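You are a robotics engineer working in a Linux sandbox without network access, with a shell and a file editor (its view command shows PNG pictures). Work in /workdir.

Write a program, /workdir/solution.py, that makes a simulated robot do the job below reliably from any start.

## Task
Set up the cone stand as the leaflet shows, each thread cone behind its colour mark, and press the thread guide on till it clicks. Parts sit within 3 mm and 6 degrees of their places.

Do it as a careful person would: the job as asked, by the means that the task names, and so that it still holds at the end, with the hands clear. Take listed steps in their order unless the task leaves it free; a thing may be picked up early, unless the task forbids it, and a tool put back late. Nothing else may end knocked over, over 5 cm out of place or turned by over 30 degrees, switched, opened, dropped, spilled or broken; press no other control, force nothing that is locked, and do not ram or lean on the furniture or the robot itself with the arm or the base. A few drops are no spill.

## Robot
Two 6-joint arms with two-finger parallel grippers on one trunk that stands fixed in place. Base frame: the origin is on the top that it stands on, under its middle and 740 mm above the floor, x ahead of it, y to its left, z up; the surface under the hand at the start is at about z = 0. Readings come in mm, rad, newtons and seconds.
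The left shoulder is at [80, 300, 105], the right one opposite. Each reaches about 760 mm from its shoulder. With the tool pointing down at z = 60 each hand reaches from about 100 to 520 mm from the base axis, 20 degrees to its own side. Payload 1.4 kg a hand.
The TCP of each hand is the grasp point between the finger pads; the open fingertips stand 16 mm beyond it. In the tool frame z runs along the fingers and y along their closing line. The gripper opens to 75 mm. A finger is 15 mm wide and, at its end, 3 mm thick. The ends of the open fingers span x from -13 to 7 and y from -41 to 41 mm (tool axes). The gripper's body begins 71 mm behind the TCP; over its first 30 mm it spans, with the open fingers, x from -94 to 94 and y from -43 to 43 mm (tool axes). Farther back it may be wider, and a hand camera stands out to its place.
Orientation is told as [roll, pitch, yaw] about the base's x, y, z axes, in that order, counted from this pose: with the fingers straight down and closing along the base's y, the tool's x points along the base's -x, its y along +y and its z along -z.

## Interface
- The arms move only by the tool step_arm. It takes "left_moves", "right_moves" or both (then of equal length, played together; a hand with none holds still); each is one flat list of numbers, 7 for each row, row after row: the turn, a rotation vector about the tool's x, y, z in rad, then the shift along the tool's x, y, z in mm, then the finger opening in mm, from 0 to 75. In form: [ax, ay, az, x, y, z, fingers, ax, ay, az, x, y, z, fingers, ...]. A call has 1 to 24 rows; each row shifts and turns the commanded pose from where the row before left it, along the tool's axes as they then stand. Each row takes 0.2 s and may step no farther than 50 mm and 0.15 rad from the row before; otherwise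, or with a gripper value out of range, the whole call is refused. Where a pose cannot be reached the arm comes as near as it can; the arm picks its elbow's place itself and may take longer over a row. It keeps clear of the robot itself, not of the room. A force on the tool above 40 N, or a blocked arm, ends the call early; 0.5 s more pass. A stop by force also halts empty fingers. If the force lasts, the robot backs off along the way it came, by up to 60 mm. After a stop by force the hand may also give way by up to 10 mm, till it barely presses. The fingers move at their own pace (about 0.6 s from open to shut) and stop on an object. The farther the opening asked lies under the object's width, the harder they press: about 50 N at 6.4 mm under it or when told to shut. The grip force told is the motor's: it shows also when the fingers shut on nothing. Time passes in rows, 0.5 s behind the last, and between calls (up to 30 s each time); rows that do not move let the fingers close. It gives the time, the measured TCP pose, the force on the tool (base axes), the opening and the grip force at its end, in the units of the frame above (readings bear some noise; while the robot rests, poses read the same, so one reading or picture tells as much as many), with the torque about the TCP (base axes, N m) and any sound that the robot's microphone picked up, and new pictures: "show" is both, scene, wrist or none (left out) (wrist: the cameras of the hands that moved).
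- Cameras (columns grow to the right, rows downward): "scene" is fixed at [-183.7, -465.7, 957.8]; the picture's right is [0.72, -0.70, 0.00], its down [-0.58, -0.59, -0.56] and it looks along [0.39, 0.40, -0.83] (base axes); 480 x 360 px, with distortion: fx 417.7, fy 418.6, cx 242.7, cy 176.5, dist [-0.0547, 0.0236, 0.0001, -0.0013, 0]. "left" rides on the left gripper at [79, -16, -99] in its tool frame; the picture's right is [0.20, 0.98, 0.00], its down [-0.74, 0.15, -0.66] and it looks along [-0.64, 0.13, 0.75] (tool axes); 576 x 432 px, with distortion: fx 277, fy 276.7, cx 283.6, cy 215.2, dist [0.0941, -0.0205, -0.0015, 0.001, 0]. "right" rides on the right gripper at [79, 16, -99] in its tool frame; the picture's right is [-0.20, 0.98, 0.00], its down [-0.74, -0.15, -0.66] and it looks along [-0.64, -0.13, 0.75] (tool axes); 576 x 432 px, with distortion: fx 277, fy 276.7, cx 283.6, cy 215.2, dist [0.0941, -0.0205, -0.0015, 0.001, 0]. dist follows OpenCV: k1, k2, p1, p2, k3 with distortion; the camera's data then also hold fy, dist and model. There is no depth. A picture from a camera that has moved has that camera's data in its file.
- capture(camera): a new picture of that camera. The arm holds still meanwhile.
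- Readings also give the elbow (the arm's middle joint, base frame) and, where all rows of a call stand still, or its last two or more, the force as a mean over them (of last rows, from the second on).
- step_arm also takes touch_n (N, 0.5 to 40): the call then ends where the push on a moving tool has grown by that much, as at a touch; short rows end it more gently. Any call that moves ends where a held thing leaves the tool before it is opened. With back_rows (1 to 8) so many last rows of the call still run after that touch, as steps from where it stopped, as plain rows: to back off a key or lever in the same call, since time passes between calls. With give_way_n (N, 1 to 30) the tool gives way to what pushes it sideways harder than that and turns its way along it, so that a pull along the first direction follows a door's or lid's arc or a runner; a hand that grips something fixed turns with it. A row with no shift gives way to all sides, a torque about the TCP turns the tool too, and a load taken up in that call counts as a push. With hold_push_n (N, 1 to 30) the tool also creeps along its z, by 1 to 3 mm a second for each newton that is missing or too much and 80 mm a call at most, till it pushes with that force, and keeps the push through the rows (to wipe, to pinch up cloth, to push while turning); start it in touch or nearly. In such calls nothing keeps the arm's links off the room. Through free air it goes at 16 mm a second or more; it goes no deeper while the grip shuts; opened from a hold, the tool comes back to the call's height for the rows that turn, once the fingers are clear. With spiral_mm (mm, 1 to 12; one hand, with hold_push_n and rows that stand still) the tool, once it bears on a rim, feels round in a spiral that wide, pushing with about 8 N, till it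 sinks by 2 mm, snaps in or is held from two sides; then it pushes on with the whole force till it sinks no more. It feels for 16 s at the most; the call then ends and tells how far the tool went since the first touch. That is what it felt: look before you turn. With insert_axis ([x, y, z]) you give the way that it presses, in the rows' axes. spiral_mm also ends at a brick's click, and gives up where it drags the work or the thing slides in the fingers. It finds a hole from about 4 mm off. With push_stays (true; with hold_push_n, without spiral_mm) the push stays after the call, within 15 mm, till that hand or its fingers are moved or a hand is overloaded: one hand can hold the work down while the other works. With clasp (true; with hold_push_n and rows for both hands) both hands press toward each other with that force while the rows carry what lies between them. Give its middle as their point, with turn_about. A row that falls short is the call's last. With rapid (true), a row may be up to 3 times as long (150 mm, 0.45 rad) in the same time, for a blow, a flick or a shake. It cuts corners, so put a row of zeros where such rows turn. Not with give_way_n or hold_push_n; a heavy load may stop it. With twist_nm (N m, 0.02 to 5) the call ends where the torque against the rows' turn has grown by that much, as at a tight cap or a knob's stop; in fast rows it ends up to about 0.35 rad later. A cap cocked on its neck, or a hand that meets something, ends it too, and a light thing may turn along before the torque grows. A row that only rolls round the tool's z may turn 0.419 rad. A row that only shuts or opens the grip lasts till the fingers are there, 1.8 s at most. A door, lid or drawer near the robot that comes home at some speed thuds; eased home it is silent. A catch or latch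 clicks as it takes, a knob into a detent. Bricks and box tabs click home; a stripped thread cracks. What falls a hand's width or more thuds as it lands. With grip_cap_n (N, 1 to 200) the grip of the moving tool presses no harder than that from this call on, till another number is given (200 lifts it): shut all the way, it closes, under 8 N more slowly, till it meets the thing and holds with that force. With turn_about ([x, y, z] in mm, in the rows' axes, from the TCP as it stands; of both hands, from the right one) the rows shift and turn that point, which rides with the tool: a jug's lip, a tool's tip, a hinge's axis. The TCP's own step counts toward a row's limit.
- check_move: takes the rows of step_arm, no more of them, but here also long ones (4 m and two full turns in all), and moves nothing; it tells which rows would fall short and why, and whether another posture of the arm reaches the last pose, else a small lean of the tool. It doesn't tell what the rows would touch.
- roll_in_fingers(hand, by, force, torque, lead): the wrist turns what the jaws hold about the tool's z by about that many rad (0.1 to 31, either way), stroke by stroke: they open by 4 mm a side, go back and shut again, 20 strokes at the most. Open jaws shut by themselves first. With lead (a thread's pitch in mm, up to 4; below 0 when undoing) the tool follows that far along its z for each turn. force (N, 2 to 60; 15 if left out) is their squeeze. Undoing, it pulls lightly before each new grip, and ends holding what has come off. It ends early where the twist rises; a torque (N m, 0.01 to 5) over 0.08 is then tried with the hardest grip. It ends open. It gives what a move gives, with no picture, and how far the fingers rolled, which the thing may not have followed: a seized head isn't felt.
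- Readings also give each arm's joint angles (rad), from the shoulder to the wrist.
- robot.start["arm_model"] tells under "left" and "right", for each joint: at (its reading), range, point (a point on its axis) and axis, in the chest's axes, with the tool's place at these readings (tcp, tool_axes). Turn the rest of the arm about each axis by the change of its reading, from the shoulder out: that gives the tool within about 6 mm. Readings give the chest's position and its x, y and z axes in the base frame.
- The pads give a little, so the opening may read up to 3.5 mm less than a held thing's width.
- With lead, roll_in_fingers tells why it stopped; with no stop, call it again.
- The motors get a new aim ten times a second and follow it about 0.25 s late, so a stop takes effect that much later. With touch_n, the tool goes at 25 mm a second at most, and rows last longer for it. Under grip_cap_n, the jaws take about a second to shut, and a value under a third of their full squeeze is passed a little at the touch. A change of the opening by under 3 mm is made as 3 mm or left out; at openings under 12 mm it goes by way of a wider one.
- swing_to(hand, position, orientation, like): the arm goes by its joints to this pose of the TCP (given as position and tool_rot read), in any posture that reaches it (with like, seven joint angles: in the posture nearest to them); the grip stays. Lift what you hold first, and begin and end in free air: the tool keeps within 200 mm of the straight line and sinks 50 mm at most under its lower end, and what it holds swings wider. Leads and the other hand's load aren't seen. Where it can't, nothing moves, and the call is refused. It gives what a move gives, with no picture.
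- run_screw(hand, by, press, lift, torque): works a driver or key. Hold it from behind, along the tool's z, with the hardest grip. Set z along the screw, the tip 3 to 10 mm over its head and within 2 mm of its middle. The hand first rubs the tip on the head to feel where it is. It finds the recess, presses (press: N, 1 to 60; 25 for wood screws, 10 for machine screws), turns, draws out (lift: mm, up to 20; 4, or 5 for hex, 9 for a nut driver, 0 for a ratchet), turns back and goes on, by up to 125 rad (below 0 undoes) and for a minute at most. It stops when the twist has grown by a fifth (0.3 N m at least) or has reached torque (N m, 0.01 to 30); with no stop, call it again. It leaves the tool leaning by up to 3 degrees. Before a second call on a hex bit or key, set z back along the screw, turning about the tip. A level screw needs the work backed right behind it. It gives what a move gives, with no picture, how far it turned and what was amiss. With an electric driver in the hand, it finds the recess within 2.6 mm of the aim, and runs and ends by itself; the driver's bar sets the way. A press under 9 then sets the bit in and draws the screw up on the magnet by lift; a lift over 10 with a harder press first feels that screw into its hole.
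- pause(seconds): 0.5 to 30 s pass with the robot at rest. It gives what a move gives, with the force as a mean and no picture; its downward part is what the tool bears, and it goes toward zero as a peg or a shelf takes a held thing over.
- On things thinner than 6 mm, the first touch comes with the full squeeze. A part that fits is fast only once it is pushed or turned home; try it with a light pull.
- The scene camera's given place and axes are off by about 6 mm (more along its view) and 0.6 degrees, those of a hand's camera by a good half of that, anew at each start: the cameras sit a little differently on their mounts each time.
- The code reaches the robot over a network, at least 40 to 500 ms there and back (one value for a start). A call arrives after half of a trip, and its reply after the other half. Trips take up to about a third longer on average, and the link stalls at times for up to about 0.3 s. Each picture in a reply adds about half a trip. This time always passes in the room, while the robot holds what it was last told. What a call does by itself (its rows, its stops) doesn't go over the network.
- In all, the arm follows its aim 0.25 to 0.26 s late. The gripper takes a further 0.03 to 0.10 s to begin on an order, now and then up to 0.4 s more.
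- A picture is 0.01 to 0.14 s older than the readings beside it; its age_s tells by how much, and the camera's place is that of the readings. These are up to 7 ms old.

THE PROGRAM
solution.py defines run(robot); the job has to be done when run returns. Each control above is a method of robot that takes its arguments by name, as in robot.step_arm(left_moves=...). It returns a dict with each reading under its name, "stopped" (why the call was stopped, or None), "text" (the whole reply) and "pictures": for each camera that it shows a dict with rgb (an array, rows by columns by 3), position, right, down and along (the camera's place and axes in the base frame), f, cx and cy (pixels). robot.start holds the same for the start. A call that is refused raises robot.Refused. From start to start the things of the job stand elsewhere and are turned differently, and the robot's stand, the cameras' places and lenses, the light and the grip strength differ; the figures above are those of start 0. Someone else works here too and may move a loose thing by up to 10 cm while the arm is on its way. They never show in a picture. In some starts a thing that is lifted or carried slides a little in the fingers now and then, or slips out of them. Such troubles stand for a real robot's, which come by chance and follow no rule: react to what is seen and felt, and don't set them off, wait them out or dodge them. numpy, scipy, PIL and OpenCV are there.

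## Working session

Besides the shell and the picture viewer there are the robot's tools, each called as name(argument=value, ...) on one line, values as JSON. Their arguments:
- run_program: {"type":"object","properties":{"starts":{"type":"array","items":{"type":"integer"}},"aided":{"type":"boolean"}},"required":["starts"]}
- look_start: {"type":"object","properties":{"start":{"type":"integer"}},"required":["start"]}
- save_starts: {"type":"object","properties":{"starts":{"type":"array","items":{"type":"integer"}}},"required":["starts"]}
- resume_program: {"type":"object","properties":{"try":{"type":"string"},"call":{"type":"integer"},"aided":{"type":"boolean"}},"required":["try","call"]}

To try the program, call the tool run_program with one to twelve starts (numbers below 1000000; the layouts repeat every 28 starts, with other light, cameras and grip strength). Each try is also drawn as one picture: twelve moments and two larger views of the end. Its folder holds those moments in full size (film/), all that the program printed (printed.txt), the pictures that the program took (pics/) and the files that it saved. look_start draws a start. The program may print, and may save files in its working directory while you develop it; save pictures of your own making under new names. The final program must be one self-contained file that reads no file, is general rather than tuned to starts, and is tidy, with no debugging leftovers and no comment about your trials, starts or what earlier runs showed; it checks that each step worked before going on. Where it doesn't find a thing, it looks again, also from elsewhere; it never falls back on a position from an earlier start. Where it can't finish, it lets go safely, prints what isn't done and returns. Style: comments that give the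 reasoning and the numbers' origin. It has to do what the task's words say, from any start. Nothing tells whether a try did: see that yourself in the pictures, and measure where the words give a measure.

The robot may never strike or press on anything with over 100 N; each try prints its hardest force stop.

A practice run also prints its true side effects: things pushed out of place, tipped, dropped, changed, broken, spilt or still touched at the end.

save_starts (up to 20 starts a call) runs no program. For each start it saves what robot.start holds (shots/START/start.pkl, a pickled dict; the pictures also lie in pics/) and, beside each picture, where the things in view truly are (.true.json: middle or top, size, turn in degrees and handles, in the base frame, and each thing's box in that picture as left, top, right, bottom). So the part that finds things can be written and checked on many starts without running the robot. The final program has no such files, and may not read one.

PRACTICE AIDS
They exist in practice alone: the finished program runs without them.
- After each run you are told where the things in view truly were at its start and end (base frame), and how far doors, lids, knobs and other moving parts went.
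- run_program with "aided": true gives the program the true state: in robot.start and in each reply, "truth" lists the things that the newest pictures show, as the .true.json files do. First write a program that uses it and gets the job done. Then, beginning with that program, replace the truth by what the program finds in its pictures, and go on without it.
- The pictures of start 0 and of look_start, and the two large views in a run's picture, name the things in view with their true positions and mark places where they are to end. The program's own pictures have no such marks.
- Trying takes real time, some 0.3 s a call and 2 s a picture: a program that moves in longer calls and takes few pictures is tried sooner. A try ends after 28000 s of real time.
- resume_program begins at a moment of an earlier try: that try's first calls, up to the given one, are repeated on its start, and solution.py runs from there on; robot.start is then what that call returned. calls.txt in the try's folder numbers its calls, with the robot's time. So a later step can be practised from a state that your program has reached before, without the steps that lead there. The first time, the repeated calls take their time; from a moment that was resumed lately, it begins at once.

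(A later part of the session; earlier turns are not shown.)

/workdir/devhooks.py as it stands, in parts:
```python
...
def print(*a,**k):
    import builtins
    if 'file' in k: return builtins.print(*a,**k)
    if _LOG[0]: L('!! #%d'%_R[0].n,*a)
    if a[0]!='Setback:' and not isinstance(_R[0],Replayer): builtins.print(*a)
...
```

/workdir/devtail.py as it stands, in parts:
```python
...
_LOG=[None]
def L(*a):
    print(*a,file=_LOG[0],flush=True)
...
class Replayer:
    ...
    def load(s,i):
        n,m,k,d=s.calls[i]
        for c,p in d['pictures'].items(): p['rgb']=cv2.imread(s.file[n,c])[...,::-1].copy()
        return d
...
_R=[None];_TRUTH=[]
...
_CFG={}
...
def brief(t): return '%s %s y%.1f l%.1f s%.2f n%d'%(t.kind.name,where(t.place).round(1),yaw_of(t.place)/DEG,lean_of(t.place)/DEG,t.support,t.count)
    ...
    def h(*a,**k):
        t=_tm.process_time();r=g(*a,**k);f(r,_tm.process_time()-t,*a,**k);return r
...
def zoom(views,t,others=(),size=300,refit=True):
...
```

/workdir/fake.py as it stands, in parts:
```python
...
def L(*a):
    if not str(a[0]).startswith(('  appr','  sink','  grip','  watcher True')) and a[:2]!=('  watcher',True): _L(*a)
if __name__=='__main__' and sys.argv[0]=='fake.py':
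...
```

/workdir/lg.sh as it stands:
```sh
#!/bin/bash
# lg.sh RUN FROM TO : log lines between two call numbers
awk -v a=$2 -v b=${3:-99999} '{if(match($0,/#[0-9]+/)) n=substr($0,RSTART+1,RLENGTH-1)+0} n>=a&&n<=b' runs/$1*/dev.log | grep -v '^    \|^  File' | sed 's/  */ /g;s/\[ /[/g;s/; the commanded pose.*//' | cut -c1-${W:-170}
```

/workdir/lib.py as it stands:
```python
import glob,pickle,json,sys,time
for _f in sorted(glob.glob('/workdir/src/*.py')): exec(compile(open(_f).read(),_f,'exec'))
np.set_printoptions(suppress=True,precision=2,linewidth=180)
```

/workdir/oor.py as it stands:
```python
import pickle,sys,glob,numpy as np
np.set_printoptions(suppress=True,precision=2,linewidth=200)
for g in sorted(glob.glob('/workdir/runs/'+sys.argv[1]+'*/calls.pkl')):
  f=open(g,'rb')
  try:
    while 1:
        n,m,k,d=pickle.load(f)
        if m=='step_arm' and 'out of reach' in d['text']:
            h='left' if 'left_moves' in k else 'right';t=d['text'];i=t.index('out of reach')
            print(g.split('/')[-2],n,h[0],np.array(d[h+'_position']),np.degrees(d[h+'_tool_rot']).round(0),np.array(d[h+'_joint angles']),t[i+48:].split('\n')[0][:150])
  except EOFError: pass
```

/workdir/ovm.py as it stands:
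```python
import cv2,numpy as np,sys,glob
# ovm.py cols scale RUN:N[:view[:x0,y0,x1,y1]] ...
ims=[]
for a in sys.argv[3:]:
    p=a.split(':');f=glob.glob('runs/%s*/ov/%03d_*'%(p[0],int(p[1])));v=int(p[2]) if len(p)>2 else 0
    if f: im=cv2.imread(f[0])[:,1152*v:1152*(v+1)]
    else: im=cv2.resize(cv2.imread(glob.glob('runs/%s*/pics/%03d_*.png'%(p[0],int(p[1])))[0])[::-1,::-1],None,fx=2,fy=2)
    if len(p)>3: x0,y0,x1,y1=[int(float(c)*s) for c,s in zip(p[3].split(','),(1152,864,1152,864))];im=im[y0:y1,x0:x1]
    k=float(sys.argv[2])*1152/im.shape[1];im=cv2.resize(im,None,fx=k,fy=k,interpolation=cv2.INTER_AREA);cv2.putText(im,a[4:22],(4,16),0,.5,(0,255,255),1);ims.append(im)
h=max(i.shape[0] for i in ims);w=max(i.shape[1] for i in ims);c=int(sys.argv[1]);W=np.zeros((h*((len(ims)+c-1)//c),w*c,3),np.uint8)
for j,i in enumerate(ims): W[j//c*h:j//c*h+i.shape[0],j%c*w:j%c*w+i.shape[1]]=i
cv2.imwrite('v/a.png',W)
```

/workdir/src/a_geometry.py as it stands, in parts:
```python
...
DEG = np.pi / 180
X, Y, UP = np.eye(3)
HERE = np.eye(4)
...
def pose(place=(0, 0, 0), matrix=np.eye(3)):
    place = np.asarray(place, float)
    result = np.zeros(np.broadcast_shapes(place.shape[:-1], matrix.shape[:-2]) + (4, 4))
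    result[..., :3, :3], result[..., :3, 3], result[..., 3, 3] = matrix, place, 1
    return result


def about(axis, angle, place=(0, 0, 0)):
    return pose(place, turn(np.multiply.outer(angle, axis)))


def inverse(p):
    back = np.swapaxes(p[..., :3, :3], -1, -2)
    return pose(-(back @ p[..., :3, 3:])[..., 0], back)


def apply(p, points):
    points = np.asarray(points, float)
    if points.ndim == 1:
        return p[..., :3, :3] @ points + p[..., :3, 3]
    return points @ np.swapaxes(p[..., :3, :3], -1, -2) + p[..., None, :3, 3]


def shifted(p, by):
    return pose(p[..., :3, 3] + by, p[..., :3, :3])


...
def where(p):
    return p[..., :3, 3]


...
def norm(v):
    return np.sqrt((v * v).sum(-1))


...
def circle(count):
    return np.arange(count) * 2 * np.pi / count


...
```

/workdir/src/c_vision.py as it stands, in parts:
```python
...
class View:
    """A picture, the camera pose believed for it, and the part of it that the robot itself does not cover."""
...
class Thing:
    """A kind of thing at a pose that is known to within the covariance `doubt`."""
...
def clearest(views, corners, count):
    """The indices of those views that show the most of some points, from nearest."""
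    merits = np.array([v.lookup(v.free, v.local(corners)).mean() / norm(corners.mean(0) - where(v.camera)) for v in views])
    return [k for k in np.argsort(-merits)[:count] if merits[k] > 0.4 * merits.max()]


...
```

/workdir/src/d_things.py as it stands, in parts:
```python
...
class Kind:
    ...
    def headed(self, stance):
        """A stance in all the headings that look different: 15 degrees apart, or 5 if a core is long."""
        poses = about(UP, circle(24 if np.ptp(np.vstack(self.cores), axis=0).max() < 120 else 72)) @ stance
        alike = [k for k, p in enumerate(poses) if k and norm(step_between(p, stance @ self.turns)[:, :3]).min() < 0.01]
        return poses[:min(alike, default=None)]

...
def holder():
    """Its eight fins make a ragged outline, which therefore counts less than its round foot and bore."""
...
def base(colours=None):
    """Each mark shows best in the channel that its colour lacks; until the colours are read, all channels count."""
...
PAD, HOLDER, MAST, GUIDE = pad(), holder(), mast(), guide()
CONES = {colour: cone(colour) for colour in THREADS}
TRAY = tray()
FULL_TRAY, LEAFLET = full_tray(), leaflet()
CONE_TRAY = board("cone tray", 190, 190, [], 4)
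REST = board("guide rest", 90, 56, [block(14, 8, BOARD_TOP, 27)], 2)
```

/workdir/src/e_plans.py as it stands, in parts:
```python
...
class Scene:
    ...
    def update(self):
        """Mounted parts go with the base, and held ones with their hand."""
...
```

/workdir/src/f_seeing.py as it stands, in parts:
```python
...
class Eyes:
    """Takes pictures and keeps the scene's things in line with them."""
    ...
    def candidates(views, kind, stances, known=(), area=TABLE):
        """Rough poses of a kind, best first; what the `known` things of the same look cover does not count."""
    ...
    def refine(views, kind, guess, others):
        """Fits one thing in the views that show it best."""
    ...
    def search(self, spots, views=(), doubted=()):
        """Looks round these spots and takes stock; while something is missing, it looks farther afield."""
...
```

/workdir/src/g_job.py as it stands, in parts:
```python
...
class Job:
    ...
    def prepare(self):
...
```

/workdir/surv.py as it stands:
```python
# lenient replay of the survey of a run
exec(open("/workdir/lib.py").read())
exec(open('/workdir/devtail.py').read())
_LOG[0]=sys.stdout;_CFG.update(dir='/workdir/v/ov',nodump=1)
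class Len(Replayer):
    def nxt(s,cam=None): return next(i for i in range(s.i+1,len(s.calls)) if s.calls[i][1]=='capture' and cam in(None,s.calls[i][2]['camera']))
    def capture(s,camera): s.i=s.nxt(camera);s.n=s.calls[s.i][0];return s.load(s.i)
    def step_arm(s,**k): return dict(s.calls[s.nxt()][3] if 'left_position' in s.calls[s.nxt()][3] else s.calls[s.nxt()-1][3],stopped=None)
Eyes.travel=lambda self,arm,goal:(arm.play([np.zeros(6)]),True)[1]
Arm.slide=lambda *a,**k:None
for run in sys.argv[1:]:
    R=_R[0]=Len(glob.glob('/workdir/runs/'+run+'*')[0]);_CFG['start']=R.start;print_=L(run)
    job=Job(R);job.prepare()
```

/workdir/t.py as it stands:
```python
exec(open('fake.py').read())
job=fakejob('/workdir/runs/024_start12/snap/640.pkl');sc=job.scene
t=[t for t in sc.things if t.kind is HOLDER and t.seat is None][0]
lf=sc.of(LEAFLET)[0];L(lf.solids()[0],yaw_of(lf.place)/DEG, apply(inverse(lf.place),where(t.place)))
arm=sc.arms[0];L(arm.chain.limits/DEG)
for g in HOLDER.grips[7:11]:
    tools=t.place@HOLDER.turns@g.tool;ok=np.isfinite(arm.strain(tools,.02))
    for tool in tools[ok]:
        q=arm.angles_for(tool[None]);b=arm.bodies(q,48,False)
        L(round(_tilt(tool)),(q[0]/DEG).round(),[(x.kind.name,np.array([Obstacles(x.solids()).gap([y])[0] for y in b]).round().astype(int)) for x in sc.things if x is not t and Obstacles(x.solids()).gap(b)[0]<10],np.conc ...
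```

View /workdir/v/a.png

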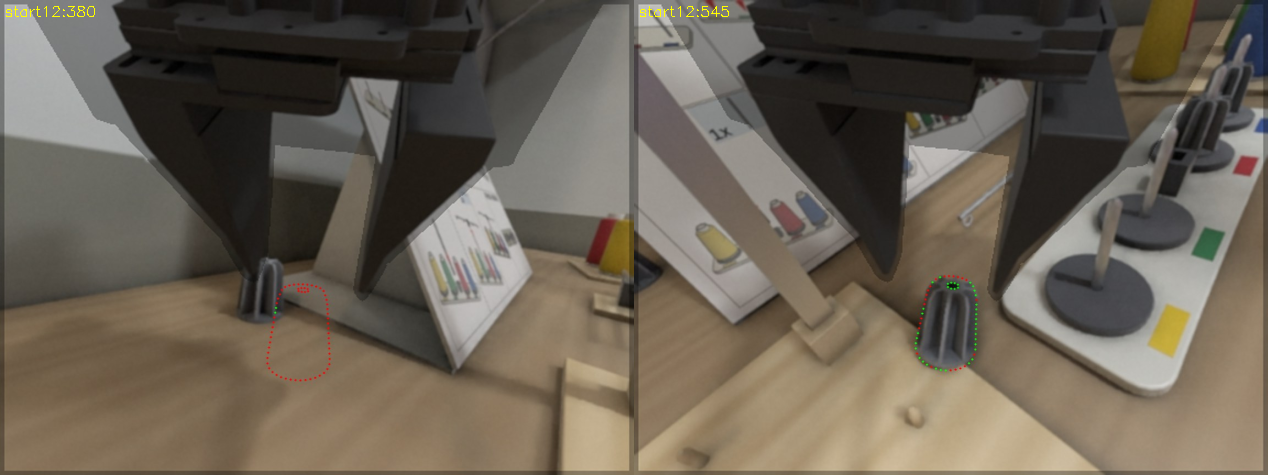

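```bash
cd /workdir; sed -i "s/if not str(a\[0\]).startswith(('  appr','  sink','  grip','  watcher True')) and a\[:2\]!=('  watcher',True): _L(\*a)/if not ' '.join(map(str,a[:2])).startswith(('  appr','  sink','  grip','  watcher True')): _L(*a)/" fake.py; python3 t.py
```

```text
[[ 507.2 -336.1    4.2]
 [ 504.8   83.9    4. ]
 [ 641.7 -335.1  269. ]
 [ 639.3   84.8  268.7]
 [ 700.2 -335.     3.9]
 [ 697.7   85.     3.6]] 0.33722694534080844 [135.6 240.4  -4.5]
[[-173.  -178.    17.2 -164.2  -88.  -118. ]
 [ 148.    28.   161.2   11.8   88.   118. ]]
40 [-20. -35.  39. -42. -12. -16.] [('leaflet', array([ 45,  45,  -1, -20, -21,  -5,  -6,   9,  45,  45, -39]))] 12.0
40 [-22. -29.  27. -32. -22. -30.] [('leaflet', array([ 45,  42,  -5, -31, -37, -28, -26,  -8,  45,  45, -55]))] 12.0
41 [-14. -32.  33. -37.  20.  25.] [('leaflet', array([ 41,  41,   5,   2, -29,  21,  45,  45,  45,  45,  26]))] 12.0
41 [-16. -36.  41. -45.  10.  11.] [('leaflet', array([ 45,  45,   3,   0, -30,  14,  45,  45,  45,  45,   7]))] 12.0
41 [-18. -37.  43. -46.  -1.  -3.] [('leaflet', array([ 45,  45,   2,  -6, -27,   4,  23,  30,  45,  45, -15]))] 12.0
48 [-21. -42.  56. -61. -15. -15.] [('leaflet', array([ 45,  45,  -1, -20, -21,  -5,  -6,  15,  45,  45, -18]))] 7.0
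48 [-23. -37.  47. -51. -27. -28.] [('leaflet', array([ 45,  40,  -5, -32, -40, -30, -29,  -8,  45,  45, -36]))] 7.0
48 [-25. -28.  27. -32. -37. -44.] [('leaflet', array([ 42,  25,  -6, -40, -54, -44, -48, -21,  45,  39, -60]))] 8.0
49 [-10. -32.  36. -40.  35.  38.] [('leaflet', array([34, 39,  9, 14, -9, 42, 45, 45, 45, 45, 45]))] 6.0
49 [-12. -39.  51. -55.  24.  23.] [('leaflet', array([ 41,  45,   5,  10, -17,  32,  45,  45,  45,  45,  44]))] 6.0
49 [-15. -43.  58. -63.  12.  10.] [('leaflet', array([ 45,  45,   2,   7, -22,  22,  45,  45,  45,  45,  20]))] 6.0
49 [-18. -44.  60. -64.  -2.  -3.] [('leaflet', array([ 45,  45,   2,  -4, -23,   8,  24,  34,  45,  45,  -8]))] 7.0
60 [-22. -47.  74. -85. -19. -12.] [('leaflet', array([ 45,  45,  -1, -20, -21,  -5,  -6,  16,  45,  45,  15]))] -20.0
60 [-25. -43.  66. -75. -34. -24.] [('leaflet', array([ 45,  38,  -5, -34, -43, -31, -29,  -6,  45,  45,  -7]))] -20.0
60 [-28. -36.  49. -56. -47. -39.] [('mast', array([45, 45, 45, 45, 45, 45, 45, 45, 45,  4,  7])), ('leaflet', array([ 41,  21,  -7, -44, -59, -49, -32, -20,  45,  45, -37]))] -20.0
61 [ -6. -25.  29. -36.  55.  52.] [] -21.0
61 [ -8. -39.  57. -65.  44.  32.] [('leaflet', array([34, 45,  9, 21, 13, 45, 45, 45, 45, 45, 45]))] -21.0
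61 [-11. -45.  70. -80.  30.  18.] [('leaflet', array([41, 45,  5, 15,  1, 45, 45, 45, 45, 45, 45]))] -21.0
61 [-14. -48.  76. -88.  14.   7.] [('leaflet', array([45, 45,  3, 11, -9, 32, 45, 45, 45, 45, 40]))] -21.0
61 [-18. -48.  78. -89.  -2.  -2.] [('leaflet', array([ 45,  45,   2,  -3, -16,  13,  24,  42,  45,  45,  25]))] -21.0
```

```bash
cd /workdir; cat > t1.py <<'E'
import sys
run=sys.argv[1];sys.argv=sys.argv[:1]
exec(open('surv.py').read())
R=_R[0]=Len(glob.glob('/workdir/runs/'+run+'*')[0]);_CFG['start']=R.start
class Stop(Exception): pass
ts=Eyes.take_stock
def once(self,views,d):
    ts(self,views,d);self.views=views;raise Stop
Eyes.take_stock=once
job=Job(R)
try: job.prepare()
except Stop: pass
views=job.eyes.views
for v in views: v.arm=None
pickle.dump(([v.__dict__ for v in views],[(t.kind.name,t.place) for t in job.scene.things],job.colours),open('/tmp/views_%s.pkl'%run,'wb'))
E
python3 t1.py 024_start12 | cut -c1-200
```

```text
Traceback (most recent call last):
  File "/workdir/t1.py", line 4, in <module>
    R=_R[0]=Len(glob.glob('/workdir/runs/'+run+'*')[0]);_CFG['start']=R.start
                          ~~~~~~~~~~~~~~~~^~~~
TypeError: can only concatenate str (not "function") to str
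```

```bash
cd /workdir; sed -i 's/\brun\b/RUN/g' t1.py; sed -i "s#/workdir/RUNs#/workdir/runs#" t1.py; cp t1.py vdump.py; python3 vdump.py 024_start12 | cut -c1-200; cat > vl.py <<'E'
exec(open("/workdir/lib.py").read())
exec(open('/workdir/devtail.py').read())
_LOG[0]=sys.stdout;_CFG.update(dir='/workdir/v/ov',nodump=1)
def vload(name):
    vs,ts,colours=pickle.load(open('/tmp/views_%s.pkl'%name,'rb'));views=[]
    for x in vs: v=View.__new__(View);v.__dict__.update(x);views.append(v)
    K={k.name:k for k in [PAD,HOLDER,MAST,GUIDE,TRAY,CONE_TRAY,REST,LEAFLET,*CONES.values(),base(colours)]}
    return views,[Thing(K[n],p) for n,p in ts]
E
cat > t.py <<'E'
exec(open('vl.py').read())
views,ts=vload('024_start12');E=Eyes.__new__(Eyes)
for g in islice(E.candidates(views,HOLDER,shifted(HOLDER.headed(HERE),5*UP),ts),8): L(where(g),brief(E.refine(views,HOLDER,g,ts)))
g=pose((363,11,5));t=E.refine(views,HOLDER,g,ts);L(brief(t))
ks=clearest(views,apply(g,HOLDER.cores[0]),6);L(ks)
cv2.imwrite('v/a.png',np.hstack(zoom([views[k] for k in ks],t,ts,210)))
E
python3 t.py
```

```text
survey #66 36 sightings cost 57 mounts 0.97 0.96 [ 0.4 -0.1  0.5  0.   1.8  1.6] [ 0.2 -0.2  0.3  0.6  0.9 -0.2]
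stock #66 19 views 20s missing ['cone holder']
    pad tray [347 123   4] l0; yellow cone [ 397 -465   60] l0; green cone [ 317 -574   60] l0; blue cone [ 302 -481   60] l0; red cone [ 413 -560   60] l0; base [ 305 -203    7] l0; pad [271 197  15]
[364.   0.   5.] cone holder [364.    4.7   7.4] y-0.1 l4.8 s0.47 n47
[564. 124.   5.] cone holder [565.8 126.1   4.7] y0.0 l2.9 s0.55 n30
[  80. -216.    5.] cone holder [  77.2 -217.3    1.8] y0.7 l12.7 s0.30 n19
[ 80. 216.   5.] cone holder [ 78.6 216.2   3.5] y0.0 l7.6 s0.36 n13
[576. 140.   5.] cone holder [575.1 139.3  -1. ] y-0.0 l3.3 s0.73 n39
[244. 400.   5.] cone holder [246.7 401.3   4. ] y0.1 l3.6 s0.25 n11
[ 312. -204.    5.] cone holder [ 314.1 -203.     8.6] y-0.2 l17.2 s0.41 n30
[308. 396.   5.] cone holder [309.7 399.7   3.6] y0.0 l2.8 s0.43 n25
cone holder [364.7   6.6   6.9] y0.0 l8.1 s0.44 n44
[np.int64(10), np.int64(11), np.int64(17), np.int64(18), np.int64(2), np.int64(16)]
```

View /workdir/v/a.png

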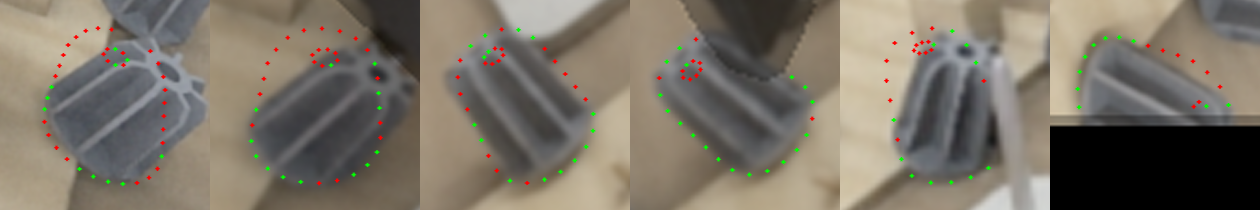

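```bash
cd /workdir; cat > t.py <<'E'
exec(open('vl.py').read())
views,ts=vload('024_start12');E=Eyes.__new__(Eyes)
for g in islice(E.candidates(views,HOLDER,shifted(HOLDER.headed(HERE),5*UP),ts),7):
  c=pose(HOLDER.middle);out=[]
  for ang in (20,):
    for a in circle(6):
      t=E.refine(views,HOLDER,g@c@about(np.array([np.cos(a),np.sin(a),0]),ang*DEG)@inverse(c),ts);out.append(t)
  L(where(g),['%.2f'%t.support for t in out],brief(max(out,key=lambda t:t.support)))
E
time python3 t.py
```

```text
[364.   0.   5.] ['0.73', '0.68', '0.37', '0.44', '0.46', '0.58'] cone holder [365.2   8.4   6.8] y-0.5 l23.1 s0.73 n79
[564. 124.   5.] ['0.56', '0.26', '0.38', '0.40', '0.45', '0.63'] cone holder [575.6 138.7   2.2] y-0.9 l22.3 s0.63 n29
[  80. -216.    5.] ['0.38', '0.29', '0.19', '0.29', '0.24', '0.24'] cone holder [  77.1 -210.8    3.7] y3.2 l20.8 s0.38 n21
[ 80. 216.   5.] ['0.22', '0.20', '0.31', '0.40', '0.49', '0.45'] cone holder [ 83.2 215.6   3.4] y2.0 l21.0 s0.49 n17
[576. 140.   5.] ['0.56', '0.49', '0.74', '0.80', '0.61', '0.64'] cone holder [573.1 132.7   1.6] y-2.5 l21.0 s0.80 n24
[244. 400.   5.] ['0.23', '0.42', '0.36', '0.51', '0.36', '0.46'] cone holder [246.3 391.3   2.3] y0.1 l25.2 s0.51 n13
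[ 312. -204.    5.] ['0.38', '0.35', '0.28', '0.40', '0.31', '0.43'] cone holder [ 314.2 -202.5    9.4] y-1.8 l18.4 s0.43 n31
real	0m6.124s
user	0m5.996s
sys	0m0.184s
```

```bash
cd /workdir; for s in 9 22 0; do echo "--- $s"; grep '^!!\|^real\|limit\|GONE\|NOT\|Error\|NO ROUTE\|thud\|^stock' runs/024_start$s/dev.log | cut -c1-150; done; W=175 ./lg.sh 024_start22 280 400 | grep -v watcher | head -60
```

```text
--- 9
  GONE base [ 198. -125.   -0.] base [ 196.8 -125.1    0.2] y-81.0 l0.1 s0.66 n612
stock #64 19 views 26s missing []
!! #98 Setback: the felt pad sticks on its way down
!! #147 Setback: the base is not where it was
stock #154 2 views 0s missing []
  NOT FILLED cone holder
!! #306 Setback: the cone holder is not on its pad
stock #328 6 views 1s missing []
!! #400 Setback: the cone holder is not where it was
!! #434 Setback: the cone holder sticks on its way down
!! #645 Setback: the base is not where it was
stock #654 2 views 0s missing []
limit reached
real 3002 s cpu 223 s calls 694
--- 22
stock #66 21 views 12s missing []
  NOT ENTERED
!! #309 Setback: the cone holder is far off its line
  NOT ENTERED
  NOT ENTERED
  NOT ENTERED
!! #372 Setback: the cone holder does not go on
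!! #697 Done.
real 2963 s cpu 192 s calls 697
--- 0
stock #58 16 views 18s missing []
!! #308 Setback: the cone holder is not where it was
  GONE cone holder [352. 286.   4.] cone holder [375.3 287.7  45.9] y-0.1 l156.6 s0.11 n9
stock #325 5 views 1s missing []
  NOT FILLED cone holder
!! #359 Setback: the cone holder is not on its pad
stock #380 6 views 1s missing []
!! #620 Done.
real 2560 s cpu 131 s calls 620
 see #282 v1 holder d[-3.2 -0.2 0.3] 0.7deg s0.83 n42 at [418.6 107.4 6.6] 
 appr #286 short 0.0 miss [0.1 0.5 -1.1] [-0.2 -0.1 -0. ] F [0.7, 1.2, -0.2]
 grip #287 33.1 13.2
 see #289 v1 holder d[0.7 -0. 1.9] 1.0deg s0.87 n35 at [417.7 106.7 37.8] 
 see #295 v2 base d[-0.4 0.4 0.4] 0.4deg s0.93 n421 | holder d[-2.6 1.9 0.4] 2.9deg s0.61 n29 rel [-56.8 -2.1 111.7] [1.5 1.6] 
 appr #298 short 0.0 miss [-0.4 0. -1.1] [-0.1 -0. 0.3] F [0.4, 0.4, 0.0]
 see #300 v2 base d[0.3 0.9 0.2] 0.1deg s0.92 n423 | holder d[-1. -0.2 0.3] 1.4deg s0.66 n30 rel [-53.2 -1.9 96. ] [-0.8 0.9] 
 appr #303 short 0.0 miss [-0.3 -0.3 -0.7] [0.2 -0.1 -0. ] F [-0.1, 1.7, -1.2]
 sink #304 6.3 of 16.3 F [-0.5, 0.1, 3.0]
 see #306 v2 base d[-0.9 0.3 -0.4] 0.1deg s0.92 n431 | holder d[0.4 2.7 0.6] 21.7deg s0.82 n38 rel [-53.3 1.3 81.3] [18.4 8.7] SLIPFIT
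 NOT ENTERED
 see #309 v2 base d[1.1 -0.2 0.5] 0.1deg s0.92 n429 | holder d[0.1 -0.2 0.2] 0.7deg s0.78 n38 rel [-55.8 -0.1 95.9] [19.3 9.8] 
!! #309 Setback: the cone holder is far off its line
 see #313 v1 holder d[0.7 -1.6 -1.4] 2.3deg s0.88 n21 at [296.9 -124.1 104.2] 
 see #320 v2 base d[0.1 -0. 0.8] 0.4deg s0.86 n271 | holder d[-1.2 1. 0.3] 0.9deg s0.89 n49 rel [-54.7 -1.2 109.2] [0.8 0.6] 
 appr #325 short 0.0 miss [0.6 -0.5 1. ] [-0. -0.2 0.1] F [-0.3, 0.1, -0.1]
 see #327 v2 base d[0.5 0.7 -0.1] 0.2deg s0.84 n290 | holder d[-0. 0.3 -0. ] 0.4deg s0.76 n39 rel [-53. -0.2 97.9] [-0.1 -0.1] 
 appr #329 short 0.0 miss [0.3 0.3 -1.9] [0.1 0.5 0.1] F [-0.3, -0.6, 0.7]
 sink #330 6.1 of 15.1 F [-0.8, 1.5, 1.9]
 see #332 v2 base d[0.2 0.7 -0.5] 0.3deg s0.84 n315 | holder d[-1.8 1.2 -0.9] 5.7deg s0.62 n33 rel [-53.8 -0.5 78.5] [3.6 3.5] 
 NOT ENTERED
 see #335 v2 base d[0.5 -0.1 0.8] 0.1deg s0.83 n298 | holder d[-0. 0.1 1.2] 5.5deg s0.77 n54 rel [-55.1 -1.2 93.6] [8.3 8.3] 
 see #338 v2 base d[-1.6 -0.3 -0.6] 0.3deg s0.90 n259 | holder d[-0. -0.7 0.1] 0.9deg s0.90 n59 rel [-53.9 1.7 111.7] [-0.7 0.7] 
 appr #341 short 0.0 miss [-0.3 0.6 -0.6] [-0.3 0.1 0.1] F [0.2, -1.3, -2.3]
 see #345 v3 base d[-0.2 -0.2 1. ] 0.2deg s0.86 n471 | holder d[-0.2 0.4 -0.1] 0.5deg s0.77 n54 rel [-55. -1.5 94.1] [0.8 0.4] 
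 appr #347 short 0.0 miss [-0.4 0.4 -1.2] [0.2 -0.2 0.3] F [-0.4, 0.4, 0.0]
 sink #348 6.7 of 15.8 F [0.0, 2.6, 2.5]
 see #350 v2 base d[-0.1 0.6 0.1] 0.3deg s0.85 n318 | holder d[-1.2 0.8 0.5] 13.2deg s0.73 n34 rel [-52.7 0. 79.8] [7.3 9.2] SLIPFIT
 NOT ENTERED
 see #353 v2 base d[0.3 -0.3 -0.5] 0.2deg s0.83 n284 | holder d[0.1 -0. -0.2] 1.6deg s0.86 n49 rel [-54.7 -1.9 95.4] [8.1 8.3] 
 see #356 v2 base d[-1.2 0.1 0.5] 0.1deg s0.88 n230 | holder d[-0.6 0.2 -0.2] 0.7deg s0.81 n47 rel [-52.2 1.4 111.4] [-0. 0.6] 
 appr #362 short 0.0 miss [0.5 -0.3 -1.3] [0.1 0.2 0.3] F [-1.5, 0.9, 1.5]
 see #366 v3 base d[0.6 0.7 0.2] 0.1deg s0.87 n402 | holder d[-0.1 0.1 -0. ] 0.3deg s0.81 n54 rel [-52.9 -1.5 95.6] [0.3 -0.3] 
 appr #368 short 0.0 miss [-0.3 0.4 -0.6] [-0.2 0.2 0.2] F [-0.2, -0.8, 0.1]
 sink #369 7.1 of 16.4 F [-0.7, 2.6, 2.3]
 see #371 v2 base d[0.6 0.2 0.3] 0.1deg s0.83 n235 | holder d[-1.4 0.9 0. ] 8.4deg s0.89 n43 rel [-53.1 -0.7 79.8] [4. 6.2] 
 NOT ENTERED
!! #372 Setback: the cone holder does not go on
 see #376 v1 holder d[0. 0.1 0. ] 0.7deg s0.95 n21 at [296. -121.9 109.6] 
 appr #383 short 0.0 miss [-0.6 0.5 0.2] [-0. 0.2 -0. ] F [-1.5, 2.6, -0.9]
 sink #384 9.8 of 18.2 F [0.7, -2.3, 4.5]
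 set down #386 [111. -115. 31.]
 see #387 v1 holder d[3.6 1.6 0.1] 1.8deg s0.75 n46 at [103.6 -100.2 18.3] 
== #387 960s cone holder [457. 15. 4.] -> [-54. 0. 20.] right cost 0.1 tilt 27 6.1s
 see #394 v1 holder d[-0.9 1.1 0. ] 1.3deg s0.76 n46 at [456.6 16. 4.2] 
 appr #398 short 0.0 miss [0.7 0.2 -0.1] [0. -0.1 -0.2] F [-6.2, -3.3, -0.3]
 grip #399 31.9 11.9
```

```bash
cd /workdir; python3 ovm.py 4 0.28 024_start22:327:0:.35,.45,.65,.85 024_start22:327:1:.35,.4,.65,.8 024_start22:332:0:.35,.45,.65,.85 024_start22:332:1:.35,.4,.65,.8 024_start22:366:0:.35,.45,.65,.85 024_start22:366:1:.35,.4,.65,.8 024_start22:366:2:.35,.4,.65,.8 024_start22:371:1:.35,.4,.65,.8 024_start22:306:0:.35,.45,.65,.85 024_start22:306:1:.35,.4,.65,.8 024_start22:387:0 024_start22:371:0:.35,.45,.65,.85
```

```text
(no output)
```

View /workdir/v/a.png

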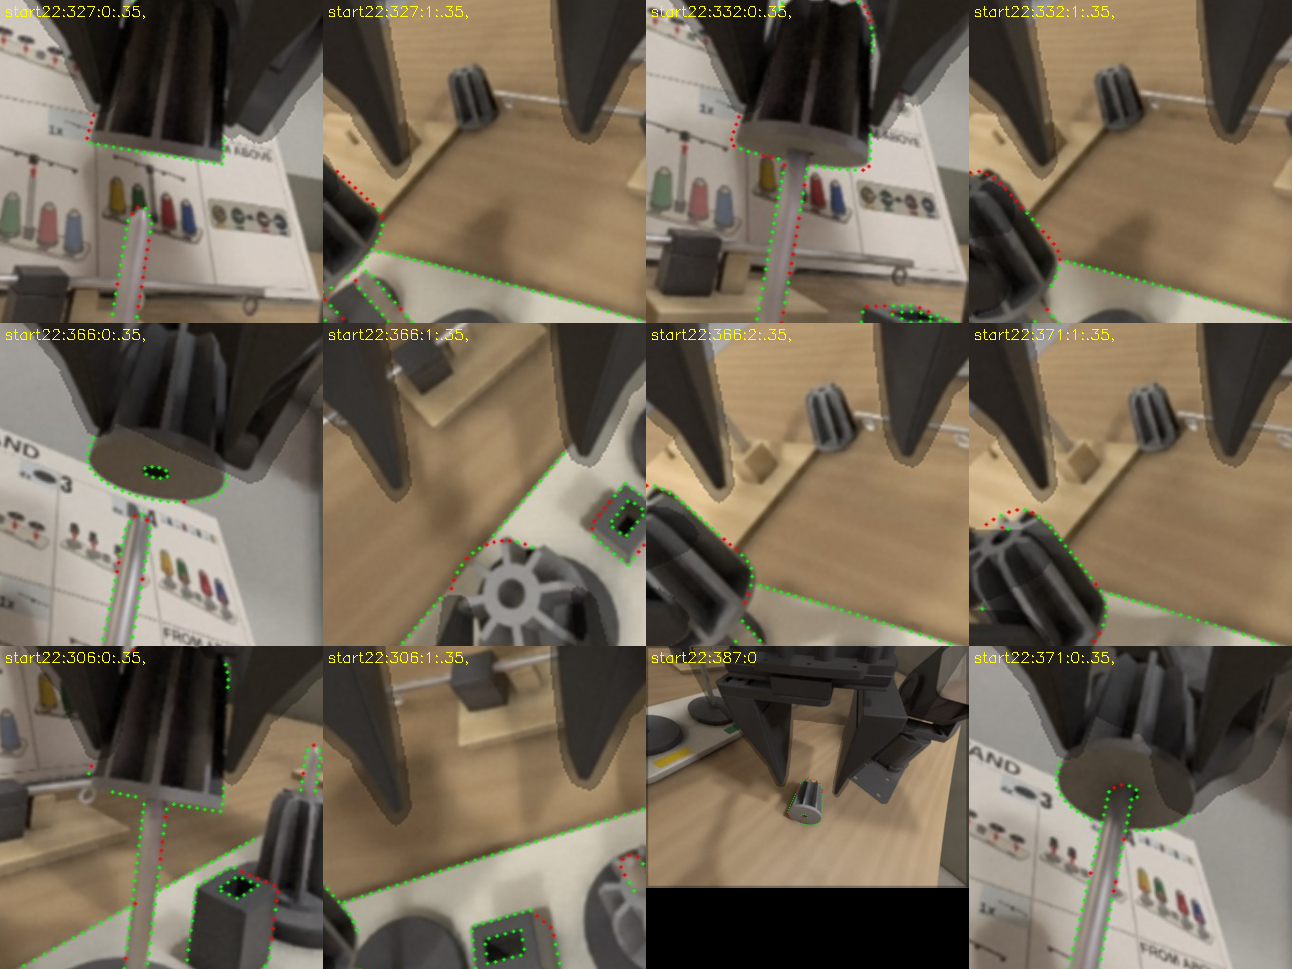

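```bash
cd /workdir; cat > t.py <<'E'
import re,glob,pickle,numpy as np
from scipy.spatial.transform import Rotation as Ro
np.set_printoptions(suppress=True,precision=1,linewidth=200)
for d in sorted(glob.glob('runs/024_*')):
    ls=open(d+'/dev.log').read().split('\n');calls={};f=open(d+'/calls.pkl','rb')
    try:
        while 1: n,m,k,r=pickle.load(f);calls[n]=(m,k,r)
    except EOFError: pass
    w=None;pre=None
    for i,l in enumerate(ls):
        if l.startswith('  grip'): w=l.split()[2]
        m=re.search(r'see #(\d+) v(\d) base.*holder.*rel \[(.*?)\] \[(.*?)\]',l)
        if m:
            cur=np.array(m[3].split()+m[4].split(),float)
            if ls[i-1].startswith('  sink'):
                n=int(ls[i-1].split()[1][1:]);k=calls[n][1];h='left' if 'left_moves' in k else 'right';R=Ro.from_euler('xyz',calls[n][2][h+'_tool_rot']).as_matrix()@np.diag([-1,1,-1.])
                md=pickle.load(open(d+'/meas/%03d.pkl'%int(m[1]),'rb'));B=[p for nm,p,s in md['things'] if nm=='base'][0][:3,:3]
                y=R[:,1]*(1,1,0);y/=np.linalg.norm(y);fw=np.cross(y,(0,0,1));A=np.array([fw,y])@B[:,:2]
                u=min((-132,-54,54,132),key=lambda u:abs(u-cur[0]))
                print(d[9:],n,h[0],'w',w,'tilt %2.0f roll %2.0f'%(np.degrees(np.arccos(-R[2,2])),np.degrees(R[2,1])),'pre',A@(pre[:2]-(u,0)),'post',A@(cur[:2]-(u,0)),'z',cur[2],'lean',A@cur[3:],*ls[i-1].split()[2:5])
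            pre=cur
E
python3 t.py
```

```text
start0 234 l w 32.0 tilt 28 roll -2 pre [-0.6 -0.3] post [ 1.4 -0.1] z 70.2 lean [ 0.3 -0.4] 15.0 of 14.7
start0 263 l w 31.6 tilt 44 roll -3 pre [-2.4 -1.6] post [-0.2 -0.9] z 73.2 lean [-0.1  0. ] 15.4 of 17.6
start0 295 l w 32.4 tilt 20 roll -3 pre [-0.  -0.8] post [ 0.2 -0.8] z 71.4 lean [0.8 0.1] 16.4 of 16.9
start0 353 l w 32.0 tilt  2 roll  0 pre [ 0.1 -0.8] post [ 0.9 -0.5] z 71.5 lean [-0.3 -0.6] 15.6 of 16.6
start10 238 r w 32.2 tilt 25 roll  1 pre [ 0.5 -0.4] post [ 0.4 -0. ] z 70.4 lean [0.2 0.1] 15.4 of 16.5
start10 272 r w 33.4 tilt 25 roll  1 pre [-0.3 -0.2] post [ 0.3 -0.2] z 70.5 lean [-0.4 -0.6] 15.1 of 16.3
start10 307 l w 32.2 tilt 18 roll  1 pre [ 0.6 -0.7] post [0.4 0.2] z 70.7 lean [ 0.6 -0.8] 13.5 of 14.0
start10 339 l w 32.2 tilt 25 roll  1 pre [-0.1 -2.3] post [1.3 0. ] z 72.0 lean [-0.5  0.8] 13.2 of 14.7
start11 243 r w 32.1 tilt 23 roll -1 pre [ 0.  -1.2] post [ 0.3 -0.9] z 69.9 lean [-0.1  1.6] 18.3 of 18.1
start11 278 r w 32.1 tilt 22 roll -1 pre [ 0.2 -0.6] post [0.1 0.5] z 70.8 lean [-0.5 -0.7] 16.7 of 16.9
start11 313 l w 32.2 tilt 44 roll -4 pre [-1.8 -1.5] post [ 0.2 -0.7] z 70.7 lean [-0.4  0.5] 16.2 of 17.3
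start11 346 l w 32.2 tilt 27 roll -3 pre [-1.4 -0.3] post [ 1.4 -0.3] z 71.3 lean [0.6 0.1] 16.1 of 17.9
start12 333 r w 32.5 tilt 23 roll  1 pre [-0.6 -1.5] post [0.9 0.2] z 70.0 lean [-0.5 -0.1] 17.8 of 17.9
start12 368 r w 32.2 tilt 16 roll  2 pre [-1.2 -0.4] post [ 0.2 -0.4] z 70.9 lean [0. 0.] 15.2 of 16.3
start12 590 r w 32.5 tilt  9 roll  2 pre [ 0. -2.] post [ 0.8 -0.4] z 71.4 lean [-0.4  0.1] 15.0 of 16.8
start13 241 r w 32.4 tilt  2 roll -2 pre [-0.4 -0.2] post [0.5 0. ] z 70.0 lean [0.1 0. ] 16.9 of 16.8
start13 276 l w 31.8 tilt 38 roll -2 pre [-1.9  1.7] post [-0.   0.1] z 66.6 lean [1.4 0.2] 18.5 of 15.5
start13 309 l w 32.7 tilt 21 roll -4 pre [ 0.4 -0.8] post [ 0.7 -0.3] z 66.8 lean [-0.3 -0.1] 21.3 of 17.9
start13 344 l w 32.5 tilt 28 roll -4 pre [ 0.7 -1. ] post [1.1 0.1] z 71.8 lean [0.7 1. ] 13.7 of 16.2
start15 247 r w 31.8 tilt 44 roll  8 pre [ 0.1 -0.5] post [ 0.8 -0.3] z 70.3 lean [-0.8 -0.9] 17.7 of 18.1
start15 283 r w 32.8 tilt 28 roll  2 pre [-0.5 -0.8] post [1.  0.2] z 72.5 lean [-0.5  0.1] 15.2 of 17.7
start15 322 r w 32.5 tilt 27 roll  4 pre [-0.1 -0.3] post [ 0.7 -0.5] z 71.4 lean [-0.4 -0. ] 14.5 of 16.0
start15 356 l w 32.1 tilt 18 roll -2 pre [ 0.3 -1.6] post [ 0.7 -0.1] z 69.1 lean [-0.8  0.6] 18.4 of 17.0
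start22 239 r w 32.6 tilt 14 roll -0 pre [-0.3 -0.4] post [ 0.6 -0.2] z 70.5 lean [-0.5 -0.3] 16.6 of 17.1
start22 270 l w 32.6 tilt 44 roll  1 pre [ 0.5 -1.6] post [ 0.5 -0.7] z 69.2 lean [0.3 0.3] 18.4 of 18.1
start22 304 l w 33.1 tilt 44 roll  1 pre [-0.1 -2.1] post [1.2 0.9] z 81.3 lean [20.4 -0.3] 6.3 of 16.3
start22 330 l w 33.1 tilt 64 roll  1 pre [ 0.6 -0.8] post [-0.2 -0.5] z 78.5 lean [5.  0.2] 6.1 of 15.1
start22 348 l w 33.1 tilt 76 roll  1 pre [-1.8 -0.4] post [ 1.  -0.9] z 79.8 lean [11.6  1.9] 6.7 of 15.8
start22 369 l w 33.1 tilt 87 roll  1 pre [-0.2 -1.8] post [ 0.2 -1.1] z 79.8 lean [7.2 1.8] 7.1 of 16.4
start22 418 r w 31.9 tilt 22 roll  0 pre [-1.4  0.4] post [ 0.3 -0.4] z 73.0 lean [-0.6  0.6] 15.0 of 17.8
start22 451 r w 32.4 tilt 46 roll  3 pre [0.3 1.6] post [0.7 0.7] z 77.8 lean [-0.6  0.7] 9.1 of 15.2
start4 253 r w 33.3 tilt 25 roll  1 pre [ 0.6 -1.8] post [0.9 0.3] z 74.0 lean [-0.5 -0.2] 12.9 of 16.8
start4 288 r w 32.2 tilt 37 roll  2 pre [ 1.7 -1. ] post [-1.2  0.9] z 72.4 lean [ 2.1 -0.6] 14.5 of 16.8
start4 319 l w 32.6 tilt 21 roll  1 pre [0.2 0.7] post [0.5 0.6] z 69.4 lean [ 0.  -0.4] 18.8 of 18.0
start4 355 l w 32.2 tilt 11 roll -1 pre [-0.3 -0.9] post [0.9 0.4] z 69.8 lean [-0.7 -0.2] 16.5 of 16.7
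start5 300 r w 32.4 tilt 34 roll  1 pre [-0.9  0.1] post [1.1 0.1] z 71.9 lean [-0.8  0.1] 13.9 of 16.3
start5 335 l w 32.1 tilt 24 roll -1 pre [ 0.1 -2. ] post [-0.1  0.6] z 66.3 lean [2.3 0.2] 19.2 of 16.5
start5 368 l w 32.4 tilt 42 roll -0 pre [ 1.  -1.3] post [1.2 0.5] z 73.2 lean [-0.2  0.1] 13.6 of 16.9
start5 400 l w 32.1 tilt 26 roll -2 pre [-0.6 -0.1] post [1.1 0.9] z 70.5 lean [-0.3 -0.3] 16.0 of 17.4
start6 289 r w 32.8 tilt 23 roll -1 pre [-0.7 -0.2] post [ 0.6 -0.2] z 70.5 lean [-0.1 -0.5] 16.1 of 16.8
start6 325 r w 32.5 tilt 16 roll  1 pre [0.7 0.1] post [ 0.5 -0.5] z 70.5 lean [-0.4  0.2] 16.6 of 16.6
start6 358 l w 32.2 tilt 18 roll  0 pre [0.3 0.1] post [0.1 0. ] z 69.4 lean [ 0.6 -0.2] 14.2 of 14.1
start6 415 l w 32.2 tilt 11 roll  1 pre [ 0.3 -0.2] post [1.1 0.6] z 70.2 lean [-1.3 -0.4] 17.0 of 17.4
start7 244 r w 32.3 tilt 10 roll  1 pre [-0.1 -0.3] post [0.6 0.2] z 71.7 lean [-0.9  0.5] 15.5 of 16.8
start7 278 r w 32.3 tilt 20 roll  2 pre [-0.  -1.1] post [0.3 0.3] z 70.2 lean [-0.4 -0.1] 16.2 of 16.5
start7 310 l w 32.6 tilt 43 roll -2 pre [ 0.8 -1.6] post [-0.5 -0.5] z 73.2 lean [2.3 2.3] 14.2 of 17.2
start7 345 l w 32.3 tilt 18 roll -0 pre [ 0.4 -0.3] post [0.7 0.7] z 69.9 lean [0.1 0.1] 16.2 of 16.2
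start9 265 r w 32.2 tilt 36 roll  2 pre [ 0.4 -1. ] post [ 0.8 -0.2] z 70.0 lean [0.6 0.6] 16.1 of 16.7
start9 300 r w 31.9 tilt 45 roll  1 pre [-0.5 -0.9] post [ 0.9 -0. ] z 70.9 lean [-1.1 -0.6] 15.2 of 16.4
start9 359 l w 32.2 tilt 12 roll -1 pre [-1.5 -0.3] post [ 1.2 -0.1] z 69.7 lean [ 0.1 -0.5] 18.5 of 17.7
start9 398 l w 31.6 tilt 67 roll -4 pre [0.2 0.1] post [ 0.7 -0.1] z 81.4 lean [14.3 -0.8] 6.2 of 16.2
start9 430 l w 31.6 tilt 82 roll -1 pre [-0.5 -1.3] post [-0.1  0.1] z 76.2 lean [ 8.7 -0.4] 10.8 of 16.3
start9 476 l w 31.6 tilt 62 roll -4 pre [-0.8 -0.8] post [-0.6  1.2] z 69.6 lean [-3.3 -2.8] 14.2 of 16.4
```

```bash
cd /workdir; W=175 ./lg.sh 024_start9 130 156 | grep -v watcher; W=175 ./lg.sh 024_start9 635 660 | grep -v watcher;  grep 'see.*base' runs/024_start9/dev.log | sed 's/.*base[^s]*s\([0-9.]*\) n\([0-9]*\).*/\1/' | tr '\n' ' '; python3 ovm.py 3 0.37 024_start9:147:0 024_start9:147:1 024_start9:645:1 024_start9:306 024_start0:359 024_start0:308
```

```text
 see #133 v1 pad d[0.8 -2.6 -0. ] 1.2deg s0.93 n56 at [265. 172. 12.7] 
 appr #137 short 0.0 miss [-0.7 0.1 -0.3] [-0. 0.1 0. ] F [-0.2, 0.1, 1.3]
 grip #138 50.2 7.4
 see #140 v1 pad d[-0.9 1.4 1.7] 0.7deg s1.00 n61 at [263. 173. 40.7] 
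 see #147 v2 base d[2.1 -1. 0.3] 0.1deg s0.41 n170 | pad d[-0.3 0.6 0.3] 0.3deg s0.68 n43 rel [51.3 -1.7 111.7] [-0.2 -0.6] FAIL
!! #147 Setback: the base is not where it was
 see #150 v1 pad d[-0.3 0.6 0.3] 0.5deg s0.81 n40 at [204.4 -176.3 111.4] 
stock #154 2 views 0s missing []
 see #637 v2 base d[0.5 -1. 0.7] 0.2deg s0.93 n530 | mast d[0.4 0.2 2.2] 0.5deg s0.84 n84 rel [-4.6 1.3 64.1] [-0.1 -0.5] 
 appr #640 short 0.0 miss [-0.1 -0.6 -1.4] [0.1 0.4 0. ] F [0.3, 0.0, 0.3]
 see #645 v3 base d[0.1 -0.4 -0.1] 0.2deg s0.62 n544 | mast d[2. -7.8 -0.9] 4.0deg s0.57 n103 rel [7.1 0.3 51.1] [-3.4 -0.3] FAIL SLIPFIT
!! #645 Setback: the base is not where it was
 #649 r 24r [207.5 -293.8 338.5] F [-0.2, 0.3, 0.6] w 58.3 0.0 right hand out of reach, approached as far as the arm can: row 24 (row 24: joint 4 at its end (1 is at the shoul
stock #654 2 views 0s missing []
 #655 r 24r [174.7 -254.5 230. ] F [0.0, 0.4, -2.8] w 58.3 0.0 right hand out of reach, approached as far as the arm can: row 14 (row 14: joint 4 at its end (1 is at the shoul
0.97 0.96 0.96 0.94 0.95 0.94 0.91 0.41 0.96 0.94 0.95 0.96 0.96 0.96 0.96 0.91 0.96 0.93 0.93 0.94 0.87 0.89 0.90 0.94 0.96 0.91 0.94 0.95 0.95 0.92 0.89 0.91 0.93 0.89 0.90 0.90 0.92 0.90 0.87 0.90 0.91 0.88 0.91 0.89 0.92 0.90 0.90 0.94 0.90 0.91 0.92 0.89 0.89 0.97 0.96 0.87 0.86 0.93 0.62 0.93 0.89 0.90 0.88 Traceback (most recent call last):
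  File "/workdir/ovm.py", line 7, in <module>
    else: im=cv2.resize(cv2.imread(glob.glob('runs/%s*/pics/%03d_*.png'%(p[0],int(p[1])))[0])[::-1,::-1],None,fx=2,fy=2)
                                   ~~~~~~~~~~~~~~~~~~~~~~~~~~~~~~~~~~~~~~~~~~~~~~~~~~~~~~^^^
IndexError: list index out of range
```

View /workdir/v/a.png

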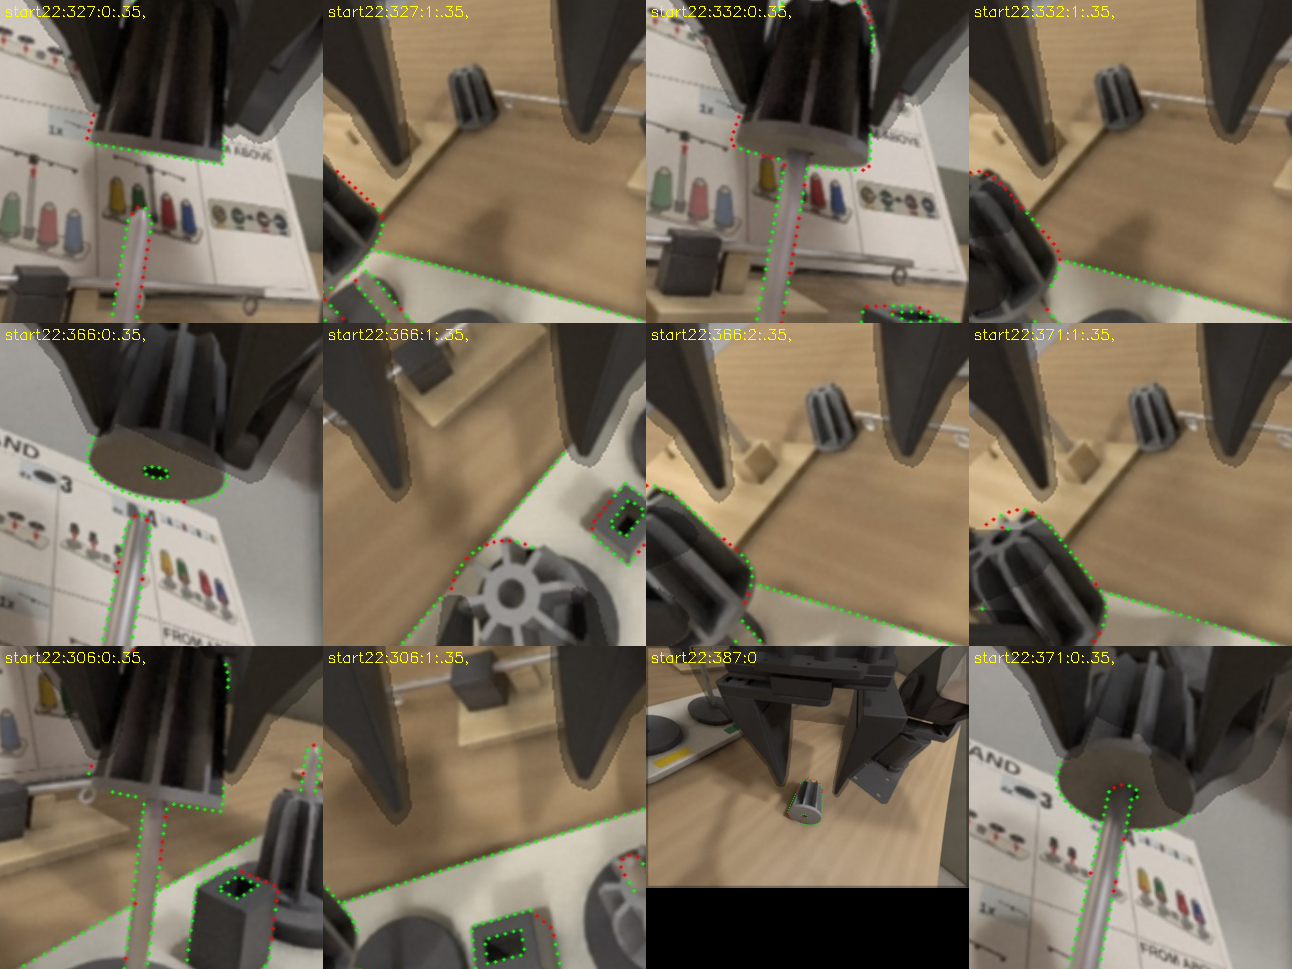

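```bash
cd /workdir; python3 - <<'E'
s=open('ovm.py').read()
s=s.replace("ims=[]\n","""import pickle
def picfile(run,n):
    d=glob.glob('runs/%s'%run)[0];f=open(d+'/calls.pkl','rb');cs=[]
    try:
        while 1: cs.append(pickle.load(f))
    except EOFError: pass
    fs=sorted(glob.glob(d+'/pics/*.png'),key=lambda f:int(f.split('/')[-1].split('_')[0]));m={}
    for c in ('left','right'):
        for k,f in zip([k for k,_,_,r in cs if c in r['pictures']],[f for f in fs if f.endswith(c+'.png')]): m[k]=f
    return m[max(k for k in m if k<=n)]
ims=[]
""",1)
s=s.replace("glob.glob('runs/%s*/pics/%03d_*.png'%(p[0],int(p[1])))[0]","picfile(p[0],int(p[1]))").replace("'runs/%s*/ov/","'runs/%s/ov/")
open('ovm.py','w').write(s)
E
python3 ovm.py 3 0.37 024_start9:147:0 024_start9:147:1 024_start9:645:2 024_start9:645:1 024_start9:306 024_start0:359
```

```text
(no output)
```

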